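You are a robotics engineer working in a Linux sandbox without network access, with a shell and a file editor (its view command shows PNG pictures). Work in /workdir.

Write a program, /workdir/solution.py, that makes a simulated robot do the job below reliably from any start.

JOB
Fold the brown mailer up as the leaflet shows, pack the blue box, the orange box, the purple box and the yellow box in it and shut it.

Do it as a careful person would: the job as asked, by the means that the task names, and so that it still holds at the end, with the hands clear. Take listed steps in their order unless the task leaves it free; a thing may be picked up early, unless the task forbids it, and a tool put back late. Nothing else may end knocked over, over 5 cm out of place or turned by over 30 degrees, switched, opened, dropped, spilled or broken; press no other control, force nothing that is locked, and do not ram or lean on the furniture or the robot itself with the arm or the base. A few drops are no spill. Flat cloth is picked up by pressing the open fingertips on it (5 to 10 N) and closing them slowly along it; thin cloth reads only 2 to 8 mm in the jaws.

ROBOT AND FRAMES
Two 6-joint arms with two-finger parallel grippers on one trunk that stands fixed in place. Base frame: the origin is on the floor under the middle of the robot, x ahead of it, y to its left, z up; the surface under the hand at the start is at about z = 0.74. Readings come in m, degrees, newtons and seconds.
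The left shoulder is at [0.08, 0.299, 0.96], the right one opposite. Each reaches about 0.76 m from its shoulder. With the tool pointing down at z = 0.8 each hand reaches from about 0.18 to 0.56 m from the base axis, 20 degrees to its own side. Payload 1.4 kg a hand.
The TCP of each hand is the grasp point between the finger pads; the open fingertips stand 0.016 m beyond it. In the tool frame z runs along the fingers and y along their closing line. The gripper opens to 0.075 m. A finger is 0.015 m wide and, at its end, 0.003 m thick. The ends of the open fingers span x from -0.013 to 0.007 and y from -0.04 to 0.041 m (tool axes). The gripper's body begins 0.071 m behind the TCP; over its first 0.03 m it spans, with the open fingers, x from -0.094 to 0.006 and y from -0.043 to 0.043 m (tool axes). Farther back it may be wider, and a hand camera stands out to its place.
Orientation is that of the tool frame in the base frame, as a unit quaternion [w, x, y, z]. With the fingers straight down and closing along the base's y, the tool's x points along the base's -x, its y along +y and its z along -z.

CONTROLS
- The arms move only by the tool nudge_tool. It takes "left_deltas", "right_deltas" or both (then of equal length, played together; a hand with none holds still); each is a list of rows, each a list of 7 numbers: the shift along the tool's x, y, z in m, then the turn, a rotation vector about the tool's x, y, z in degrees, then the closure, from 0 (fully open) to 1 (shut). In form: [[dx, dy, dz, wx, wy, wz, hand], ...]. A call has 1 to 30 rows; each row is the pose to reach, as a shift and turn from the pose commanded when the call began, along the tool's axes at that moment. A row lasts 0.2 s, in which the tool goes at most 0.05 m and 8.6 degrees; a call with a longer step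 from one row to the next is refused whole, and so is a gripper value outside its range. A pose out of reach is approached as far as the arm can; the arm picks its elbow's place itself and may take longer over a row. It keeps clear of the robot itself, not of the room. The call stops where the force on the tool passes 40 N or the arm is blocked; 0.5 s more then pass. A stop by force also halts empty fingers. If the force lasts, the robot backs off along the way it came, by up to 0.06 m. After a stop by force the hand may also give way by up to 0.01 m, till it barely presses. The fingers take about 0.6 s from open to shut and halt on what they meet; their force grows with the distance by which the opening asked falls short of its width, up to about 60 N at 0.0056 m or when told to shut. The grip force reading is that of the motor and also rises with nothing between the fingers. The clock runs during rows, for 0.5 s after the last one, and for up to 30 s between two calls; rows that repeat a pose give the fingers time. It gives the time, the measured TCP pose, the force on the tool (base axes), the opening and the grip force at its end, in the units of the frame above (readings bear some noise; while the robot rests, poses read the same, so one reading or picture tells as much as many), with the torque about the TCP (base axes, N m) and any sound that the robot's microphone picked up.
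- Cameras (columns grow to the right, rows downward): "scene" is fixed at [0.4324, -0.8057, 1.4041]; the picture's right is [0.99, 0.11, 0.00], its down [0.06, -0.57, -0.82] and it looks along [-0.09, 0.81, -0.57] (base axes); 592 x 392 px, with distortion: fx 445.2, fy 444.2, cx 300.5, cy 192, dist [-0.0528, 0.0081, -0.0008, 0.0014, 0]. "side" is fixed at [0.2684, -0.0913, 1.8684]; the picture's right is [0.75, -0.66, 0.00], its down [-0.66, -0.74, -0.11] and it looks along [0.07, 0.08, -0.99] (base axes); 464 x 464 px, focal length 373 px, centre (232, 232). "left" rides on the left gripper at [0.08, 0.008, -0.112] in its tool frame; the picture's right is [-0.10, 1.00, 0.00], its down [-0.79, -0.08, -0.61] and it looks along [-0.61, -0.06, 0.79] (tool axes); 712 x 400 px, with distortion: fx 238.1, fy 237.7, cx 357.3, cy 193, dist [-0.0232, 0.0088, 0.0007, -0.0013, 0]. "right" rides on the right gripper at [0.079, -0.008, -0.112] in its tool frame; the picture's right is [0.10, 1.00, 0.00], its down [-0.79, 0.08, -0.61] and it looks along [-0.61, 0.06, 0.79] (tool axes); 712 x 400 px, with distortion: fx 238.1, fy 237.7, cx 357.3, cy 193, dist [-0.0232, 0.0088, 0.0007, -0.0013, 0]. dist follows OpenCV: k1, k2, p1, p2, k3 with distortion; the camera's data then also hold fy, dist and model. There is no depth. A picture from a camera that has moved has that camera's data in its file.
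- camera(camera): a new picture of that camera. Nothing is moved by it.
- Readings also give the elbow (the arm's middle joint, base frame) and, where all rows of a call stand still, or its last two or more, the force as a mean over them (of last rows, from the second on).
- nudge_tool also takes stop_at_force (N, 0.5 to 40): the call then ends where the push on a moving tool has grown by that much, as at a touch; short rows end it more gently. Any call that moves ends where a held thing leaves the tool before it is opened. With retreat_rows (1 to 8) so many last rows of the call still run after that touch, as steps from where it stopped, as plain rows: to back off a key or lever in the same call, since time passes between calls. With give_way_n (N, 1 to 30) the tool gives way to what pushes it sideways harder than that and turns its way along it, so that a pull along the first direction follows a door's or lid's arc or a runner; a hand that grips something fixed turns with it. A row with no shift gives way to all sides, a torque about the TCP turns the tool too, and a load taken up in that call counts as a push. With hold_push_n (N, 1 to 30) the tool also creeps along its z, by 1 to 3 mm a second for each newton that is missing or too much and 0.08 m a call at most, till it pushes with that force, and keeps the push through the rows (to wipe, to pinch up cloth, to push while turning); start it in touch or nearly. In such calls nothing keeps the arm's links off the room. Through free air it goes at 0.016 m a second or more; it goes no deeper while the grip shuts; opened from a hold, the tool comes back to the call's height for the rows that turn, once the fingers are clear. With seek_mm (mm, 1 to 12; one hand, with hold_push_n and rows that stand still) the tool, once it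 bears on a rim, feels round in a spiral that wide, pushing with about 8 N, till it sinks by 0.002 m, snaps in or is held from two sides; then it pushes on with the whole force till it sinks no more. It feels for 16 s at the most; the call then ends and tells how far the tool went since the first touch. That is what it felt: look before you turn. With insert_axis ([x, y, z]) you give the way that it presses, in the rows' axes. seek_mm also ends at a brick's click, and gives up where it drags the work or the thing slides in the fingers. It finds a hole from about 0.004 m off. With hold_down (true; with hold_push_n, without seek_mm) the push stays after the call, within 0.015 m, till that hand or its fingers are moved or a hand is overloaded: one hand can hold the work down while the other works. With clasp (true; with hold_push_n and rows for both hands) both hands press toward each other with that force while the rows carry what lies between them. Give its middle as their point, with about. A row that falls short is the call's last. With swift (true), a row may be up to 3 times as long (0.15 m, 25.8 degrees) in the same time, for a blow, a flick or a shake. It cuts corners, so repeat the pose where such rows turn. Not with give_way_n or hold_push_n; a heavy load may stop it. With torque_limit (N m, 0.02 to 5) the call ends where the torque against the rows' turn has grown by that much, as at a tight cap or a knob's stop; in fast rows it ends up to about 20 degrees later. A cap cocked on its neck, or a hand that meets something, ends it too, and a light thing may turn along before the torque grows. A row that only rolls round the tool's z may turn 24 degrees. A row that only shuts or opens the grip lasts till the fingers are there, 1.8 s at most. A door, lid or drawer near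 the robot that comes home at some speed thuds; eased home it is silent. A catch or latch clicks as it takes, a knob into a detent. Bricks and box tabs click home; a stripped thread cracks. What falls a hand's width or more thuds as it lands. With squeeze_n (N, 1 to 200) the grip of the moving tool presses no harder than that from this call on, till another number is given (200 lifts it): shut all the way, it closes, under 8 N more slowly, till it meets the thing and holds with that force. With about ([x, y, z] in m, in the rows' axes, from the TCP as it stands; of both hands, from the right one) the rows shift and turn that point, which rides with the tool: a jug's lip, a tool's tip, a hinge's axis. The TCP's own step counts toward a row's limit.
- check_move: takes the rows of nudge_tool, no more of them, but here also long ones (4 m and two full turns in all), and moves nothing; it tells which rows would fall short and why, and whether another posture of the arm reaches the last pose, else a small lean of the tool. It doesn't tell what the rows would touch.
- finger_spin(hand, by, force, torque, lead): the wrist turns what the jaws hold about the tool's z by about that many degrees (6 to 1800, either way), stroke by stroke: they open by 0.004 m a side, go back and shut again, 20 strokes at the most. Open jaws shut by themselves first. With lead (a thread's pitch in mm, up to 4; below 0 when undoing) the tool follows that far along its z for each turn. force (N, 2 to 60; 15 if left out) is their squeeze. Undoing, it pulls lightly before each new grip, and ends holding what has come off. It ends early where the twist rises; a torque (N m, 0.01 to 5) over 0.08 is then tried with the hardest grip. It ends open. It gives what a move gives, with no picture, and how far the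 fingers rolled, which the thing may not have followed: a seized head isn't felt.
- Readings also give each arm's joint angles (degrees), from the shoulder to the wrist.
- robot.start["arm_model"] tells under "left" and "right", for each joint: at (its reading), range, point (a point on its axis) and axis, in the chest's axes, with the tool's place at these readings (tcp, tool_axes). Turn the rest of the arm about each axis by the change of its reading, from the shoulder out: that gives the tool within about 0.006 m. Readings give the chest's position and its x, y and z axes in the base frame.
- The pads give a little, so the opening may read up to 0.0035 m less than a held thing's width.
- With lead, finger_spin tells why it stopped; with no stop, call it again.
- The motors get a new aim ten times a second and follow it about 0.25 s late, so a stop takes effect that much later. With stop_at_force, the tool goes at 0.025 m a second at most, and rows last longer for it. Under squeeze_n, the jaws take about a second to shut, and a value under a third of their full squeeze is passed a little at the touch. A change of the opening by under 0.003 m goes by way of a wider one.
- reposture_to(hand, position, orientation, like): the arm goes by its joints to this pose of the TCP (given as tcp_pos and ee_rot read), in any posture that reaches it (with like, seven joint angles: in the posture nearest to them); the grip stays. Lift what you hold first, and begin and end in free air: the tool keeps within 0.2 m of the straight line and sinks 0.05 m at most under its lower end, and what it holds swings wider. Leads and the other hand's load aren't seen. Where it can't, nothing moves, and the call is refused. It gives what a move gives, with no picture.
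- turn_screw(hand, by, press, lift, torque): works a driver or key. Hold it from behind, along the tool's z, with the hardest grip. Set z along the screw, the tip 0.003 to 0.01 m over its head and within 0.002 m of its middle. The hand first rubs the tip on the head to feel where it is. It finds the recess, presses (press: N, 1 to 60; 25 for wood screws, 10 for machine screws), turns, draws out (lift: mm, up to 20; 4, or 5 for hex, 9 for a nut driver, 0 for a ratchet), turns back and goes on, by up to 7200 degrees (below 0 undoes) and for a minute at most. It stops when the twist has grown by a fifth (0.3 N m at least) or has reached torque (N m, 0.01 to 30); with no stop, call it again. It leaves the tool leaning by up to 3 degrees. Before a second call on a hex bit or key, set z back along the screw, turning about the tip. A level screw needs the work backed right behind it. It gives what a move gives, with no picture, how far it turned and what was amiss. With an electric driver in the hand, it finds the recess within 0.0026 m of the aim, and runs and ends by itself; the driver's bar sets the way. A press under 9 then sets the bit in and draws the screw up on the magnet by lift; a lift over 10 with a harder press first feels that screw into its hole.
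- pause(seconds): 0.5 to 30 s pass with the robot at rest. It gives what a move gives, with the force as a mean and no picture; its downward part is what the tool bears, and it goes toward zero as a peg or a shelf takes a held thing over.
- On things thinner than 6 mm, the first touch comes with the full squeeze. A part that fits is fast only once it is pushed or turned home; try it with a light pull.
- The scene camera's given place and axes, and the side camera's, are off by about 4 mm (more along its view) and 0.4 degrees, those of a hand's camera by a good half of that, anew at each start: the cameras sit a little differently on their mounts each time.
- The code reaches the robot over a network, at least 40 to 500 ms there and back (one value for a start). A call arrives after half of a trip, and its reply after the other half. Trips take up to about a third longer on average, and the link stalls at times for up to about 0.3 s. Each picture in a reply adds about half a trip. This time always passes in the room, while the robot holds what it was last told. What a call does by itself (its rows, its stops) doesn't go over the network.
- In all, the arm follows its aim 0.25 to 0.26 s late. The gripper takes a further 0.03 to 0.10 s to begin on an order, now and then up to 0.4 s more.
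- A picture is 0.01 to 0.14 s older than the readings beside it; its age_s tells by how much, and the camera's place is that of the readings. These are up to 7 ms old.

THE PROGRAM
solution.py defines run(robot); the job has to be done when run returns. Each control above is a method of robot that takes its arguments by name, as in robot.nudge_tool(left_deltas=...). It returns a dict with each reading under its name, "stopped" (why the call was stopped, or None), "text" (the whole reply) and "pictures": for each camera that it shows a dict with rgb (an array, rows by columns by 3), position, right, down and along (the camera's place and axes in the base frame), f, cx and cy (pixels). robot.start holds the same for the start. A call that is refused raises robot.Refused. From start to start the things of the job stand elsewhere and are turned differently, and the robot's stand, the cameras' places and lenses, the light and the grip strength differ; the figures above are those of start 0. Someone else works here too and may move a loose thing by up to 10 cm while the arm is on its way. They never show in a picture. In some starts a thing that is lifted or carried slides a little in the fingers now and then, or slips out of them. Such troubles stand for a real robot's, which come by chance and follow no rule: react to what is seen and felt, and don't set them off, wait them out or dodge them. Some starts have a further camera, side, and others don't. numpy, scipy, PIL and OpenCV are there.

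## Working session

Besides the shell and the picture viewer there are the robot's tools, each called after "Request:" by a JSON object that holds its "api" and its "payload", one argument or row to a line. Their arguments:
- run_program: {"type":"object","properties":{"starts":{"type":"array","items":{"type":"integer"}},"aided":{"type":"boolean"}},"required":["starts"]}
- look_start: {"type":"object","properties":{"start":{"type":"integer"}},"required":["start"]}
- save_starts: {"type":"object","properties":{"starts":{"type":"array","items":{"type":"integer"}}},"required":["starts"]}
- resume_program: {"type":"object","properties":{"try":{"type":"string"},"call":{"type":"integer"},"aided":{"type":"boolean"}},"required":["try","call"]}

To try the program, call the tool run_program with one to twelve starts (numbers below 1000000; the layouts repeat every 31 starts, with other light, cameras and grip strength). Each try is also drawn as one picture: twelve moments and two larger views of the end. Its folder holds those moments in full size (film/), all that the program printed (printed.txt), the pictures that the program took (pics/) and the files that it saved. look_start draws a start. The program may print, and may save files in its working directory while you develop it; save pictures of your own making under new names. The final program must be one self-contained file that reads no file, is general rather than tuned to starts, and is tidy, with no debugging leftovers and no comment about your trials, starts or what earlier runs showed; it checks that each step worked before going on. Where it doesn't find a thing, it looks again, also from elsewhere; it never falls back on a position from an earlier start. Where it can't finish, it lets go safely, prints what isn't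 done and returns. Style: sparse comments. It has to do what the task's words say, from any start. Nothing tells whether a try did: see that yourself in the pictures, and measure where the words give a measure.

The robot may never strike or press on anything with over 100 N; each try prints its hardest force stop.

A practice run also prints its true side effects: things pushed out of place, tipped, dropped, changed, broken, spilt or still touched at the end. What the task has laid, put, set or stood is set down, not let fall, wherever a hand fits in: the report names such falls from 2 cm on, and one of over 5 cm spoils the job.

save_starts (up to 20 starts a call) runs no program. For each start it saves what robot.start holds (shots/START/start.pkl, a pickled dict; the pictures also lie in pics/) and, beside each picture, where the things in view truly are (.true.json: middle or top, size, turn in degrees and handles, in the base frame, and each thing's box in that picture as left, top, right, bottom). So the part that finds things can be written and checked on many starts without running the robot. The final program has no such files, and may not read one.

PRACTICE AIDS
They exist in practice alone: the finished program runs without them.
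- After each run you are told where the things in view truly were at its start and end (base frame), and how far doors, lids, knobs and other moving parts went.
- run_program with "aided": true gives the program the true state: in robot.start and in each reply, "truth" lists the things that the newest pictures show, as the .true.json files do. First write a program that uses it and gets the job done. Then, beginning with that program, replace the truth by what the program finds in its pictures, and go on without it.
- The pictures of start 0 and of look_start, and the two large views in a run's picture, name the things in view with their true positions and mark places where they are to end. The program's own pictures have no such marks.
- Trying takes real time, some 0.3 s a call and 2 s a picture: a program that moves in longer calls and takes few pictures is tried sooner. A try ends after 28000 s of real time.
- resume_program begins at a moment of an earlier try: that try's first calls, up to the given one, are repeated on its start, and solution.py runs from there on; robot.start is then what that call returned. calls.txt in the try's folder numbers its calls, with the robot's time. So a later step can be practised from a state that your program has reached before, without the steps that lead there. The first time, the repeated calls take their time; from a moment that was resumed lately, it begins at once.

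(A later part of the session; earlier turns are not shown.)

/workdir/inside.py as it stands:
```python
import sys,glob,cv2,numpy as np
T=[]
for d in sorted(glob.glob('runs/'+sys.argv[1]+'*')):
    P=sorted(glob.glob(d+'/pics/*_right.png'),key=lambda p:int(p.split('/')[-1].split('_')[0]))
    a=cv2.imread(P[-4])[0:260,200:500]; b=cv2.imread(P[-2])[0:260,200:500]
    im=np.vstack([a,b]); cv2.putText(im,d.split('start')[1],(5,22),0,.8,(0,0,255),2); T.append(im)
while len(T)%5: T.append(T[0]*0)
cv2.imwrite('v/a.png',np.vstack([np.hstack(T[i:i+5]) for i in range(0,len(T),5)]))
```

```bash
cd /workdir && cp solution.py final_v3.py && cmp solution.py runs/114_start130/solution.py && echo same && python3 inside.py 114; ls runs | grep '^114'; wc solution.py
```

```text
same
114_start111
114_start118
114_start119
114_start120
114_start122
114_start124
114_start125
114_start126
114_start127
114_start128
114_start129
114_start130
 1863 11058 89258 solution.py
```

View /workdir/v/a.png

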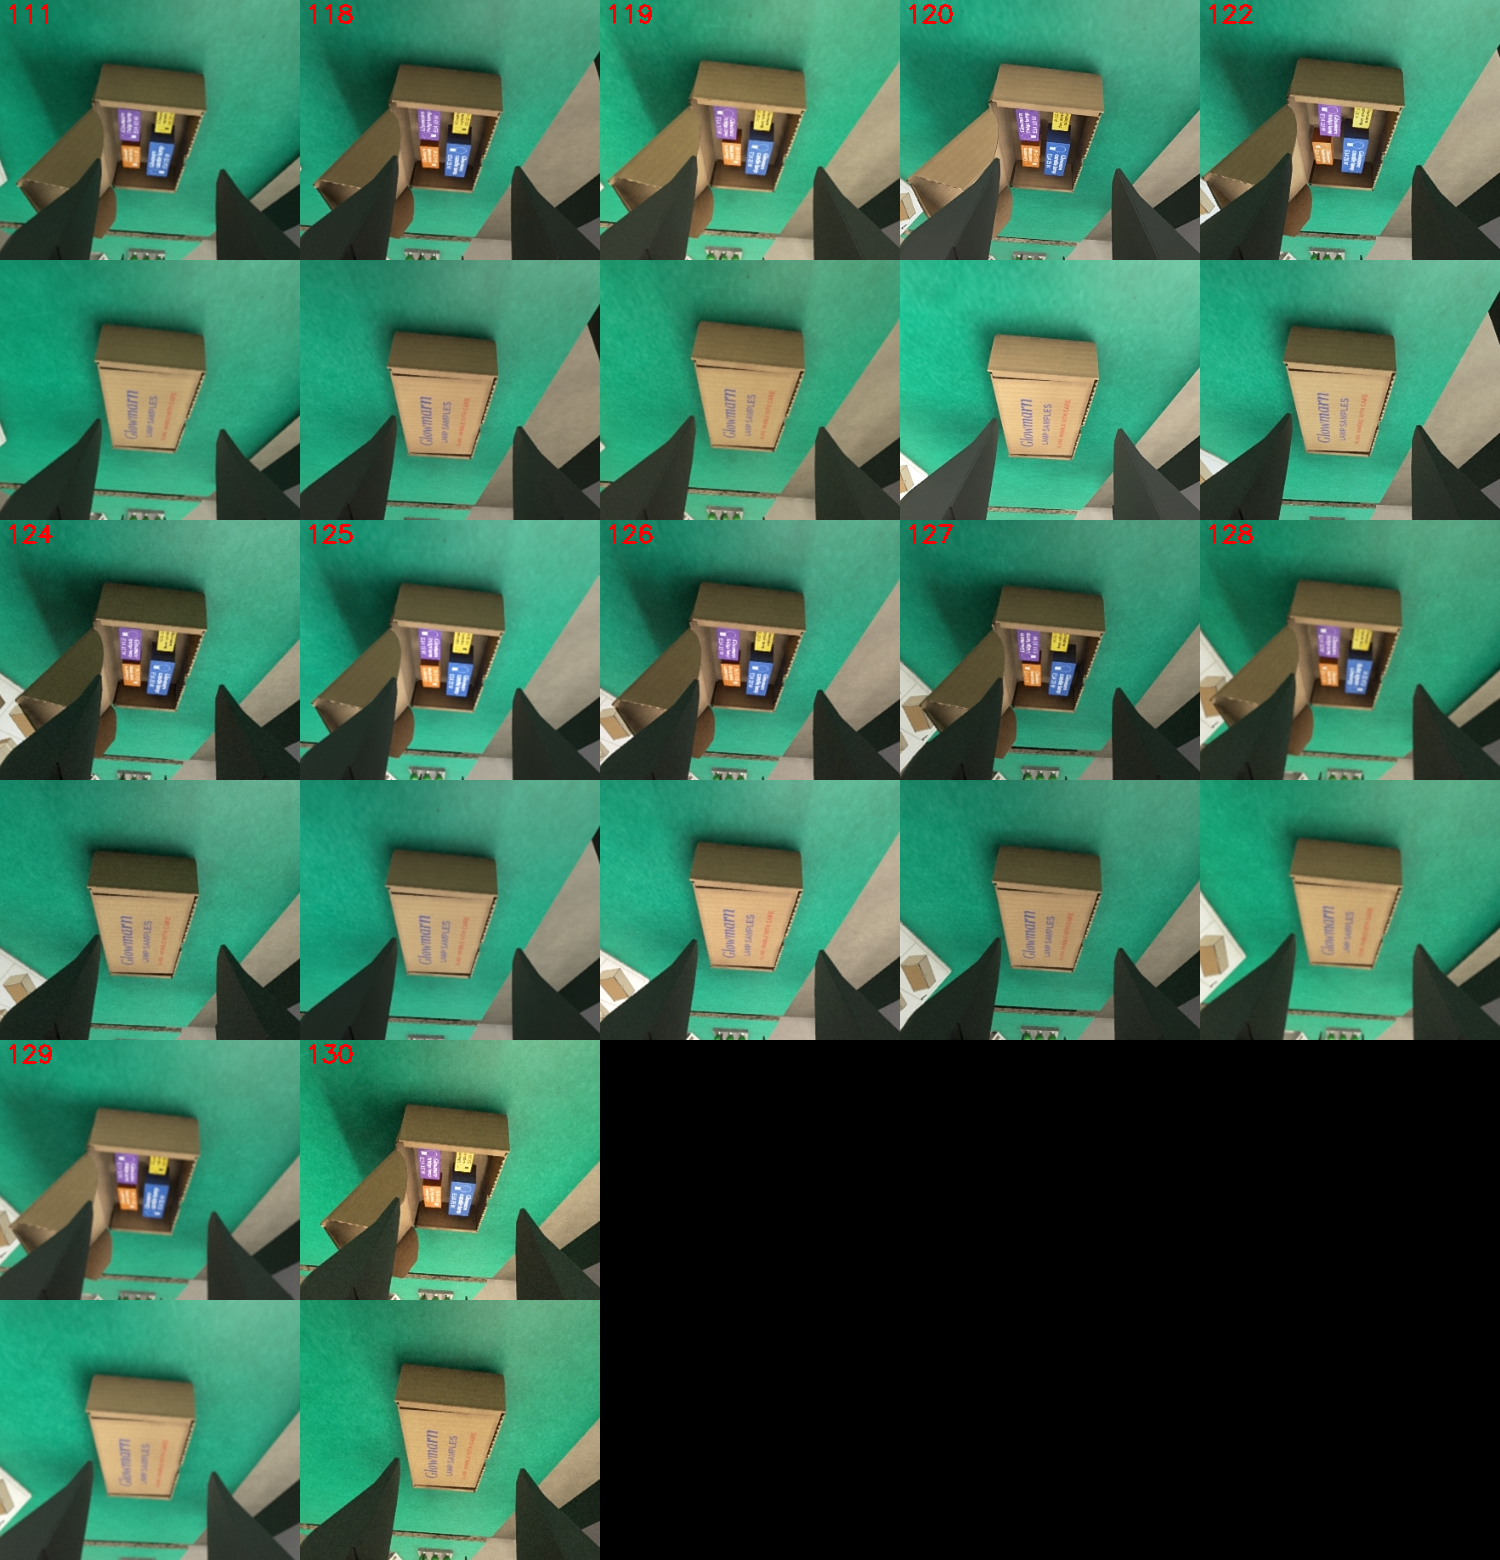

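```bash
cd /workdir && cat inside.py; for d in runs/114_*; do echo "== $d"; cat $d/printed.txt | tail -5; done; grep -n "open(\|import \|truth\|#" solution.py | head -80
```

```text
import sys,glob,cv2,numpy as np
T=[]
for d in sorted(glob.glob('runs/'+sys.argv[1]+'*')):
    P=sorted(glob.glob(d+'/pics/*_right.png'),key=lambda p:int(p.split('/')[-1].split('_')[0]))
    a=cv2.imread(P[-4])[0:260,200:500]; b=cv2.imread(P[-2])[0:260,200:500]
    im=np.vstack([a,b]); cv2.putText(im,d.split('start')[1],(5,22),0,.8,(0,0,255),2); T.append(im)
while len(T)%5: T.append(T[0]*0)
cv2.imwrite('v/a.png',np.vstack([np.hstack(T[i:i+5]) for i in range(0,len(T),5)]))
== runs/114_start111
== runs/114_start118
== runs/114_start119
== runs/114_start120
== runs/114_start122
== runs/114_start124
== runs/114_start125
== runs/114_start126
== runs/114_start127
== runs/114_start128
== runs/114_start129
== runs/114_start130
2:import re
3:from contextlib import suppress
4:from functools import partial
6:import cv2
7:import numpy as np
8:from scipy.ndimage import map_coordinates
9:from scipy.optimize import minimize
10:from scipy.spatial.distance import cdist
11:from scipy.spatial.transform import Rotation
59:# ---------------------------------------------------------------- arm model
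62:SAG = np.radians([0, 0.07, 0.05, 0.41, 0.55, 0])    # gear flex per N m
63:PLAY = np.radians([0.18, 0, 0, 0, 0.08, 0.08])     # backlash that gravity doesn't take up
64:DRAG = np.radians([0.25, 0.55, 0.55, 0.45, 0.42, 0.43])    # lag from friction
120:# ---------------------------------------------------------------- mailer model
121:# The mailer's frame, in mm: x to its right, y toward its lid, z up from the table.
227:# ---------------------------------------------------------------- seeing
597:# name: size in mm, range of hue, least saturation
674:# ---------------------------------------------------------------- moving
905:# ---------------------------------------------------------------- folding moves
1292:# ---------------------------------------------------------------- handling the boxes
1296:ROOMS = 0.033, 0.022, 0.015, 0.009    # to the chest: the usual one, then those for a box close to it
1300:# Inward corners of the blank's outline, each with the way to a free spot beside it.
1560:# ---------------------------------------------------------------- the job
```

```bash
cd /workdir/runs/114_start118 && ls; wc -l calls.txt; head -3 calls.txt | cut -c1-300; grep -n -i "stop\|force" calls.txt | cut -c1-260 | head -20
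```

```text
calls.txt
film
film.png
pics
printed.txt
solution.py
626 calls.txt
1 0.9 s reposture_to
2 1.8 s reposture_to
3 4.6 s nudge_tool
```

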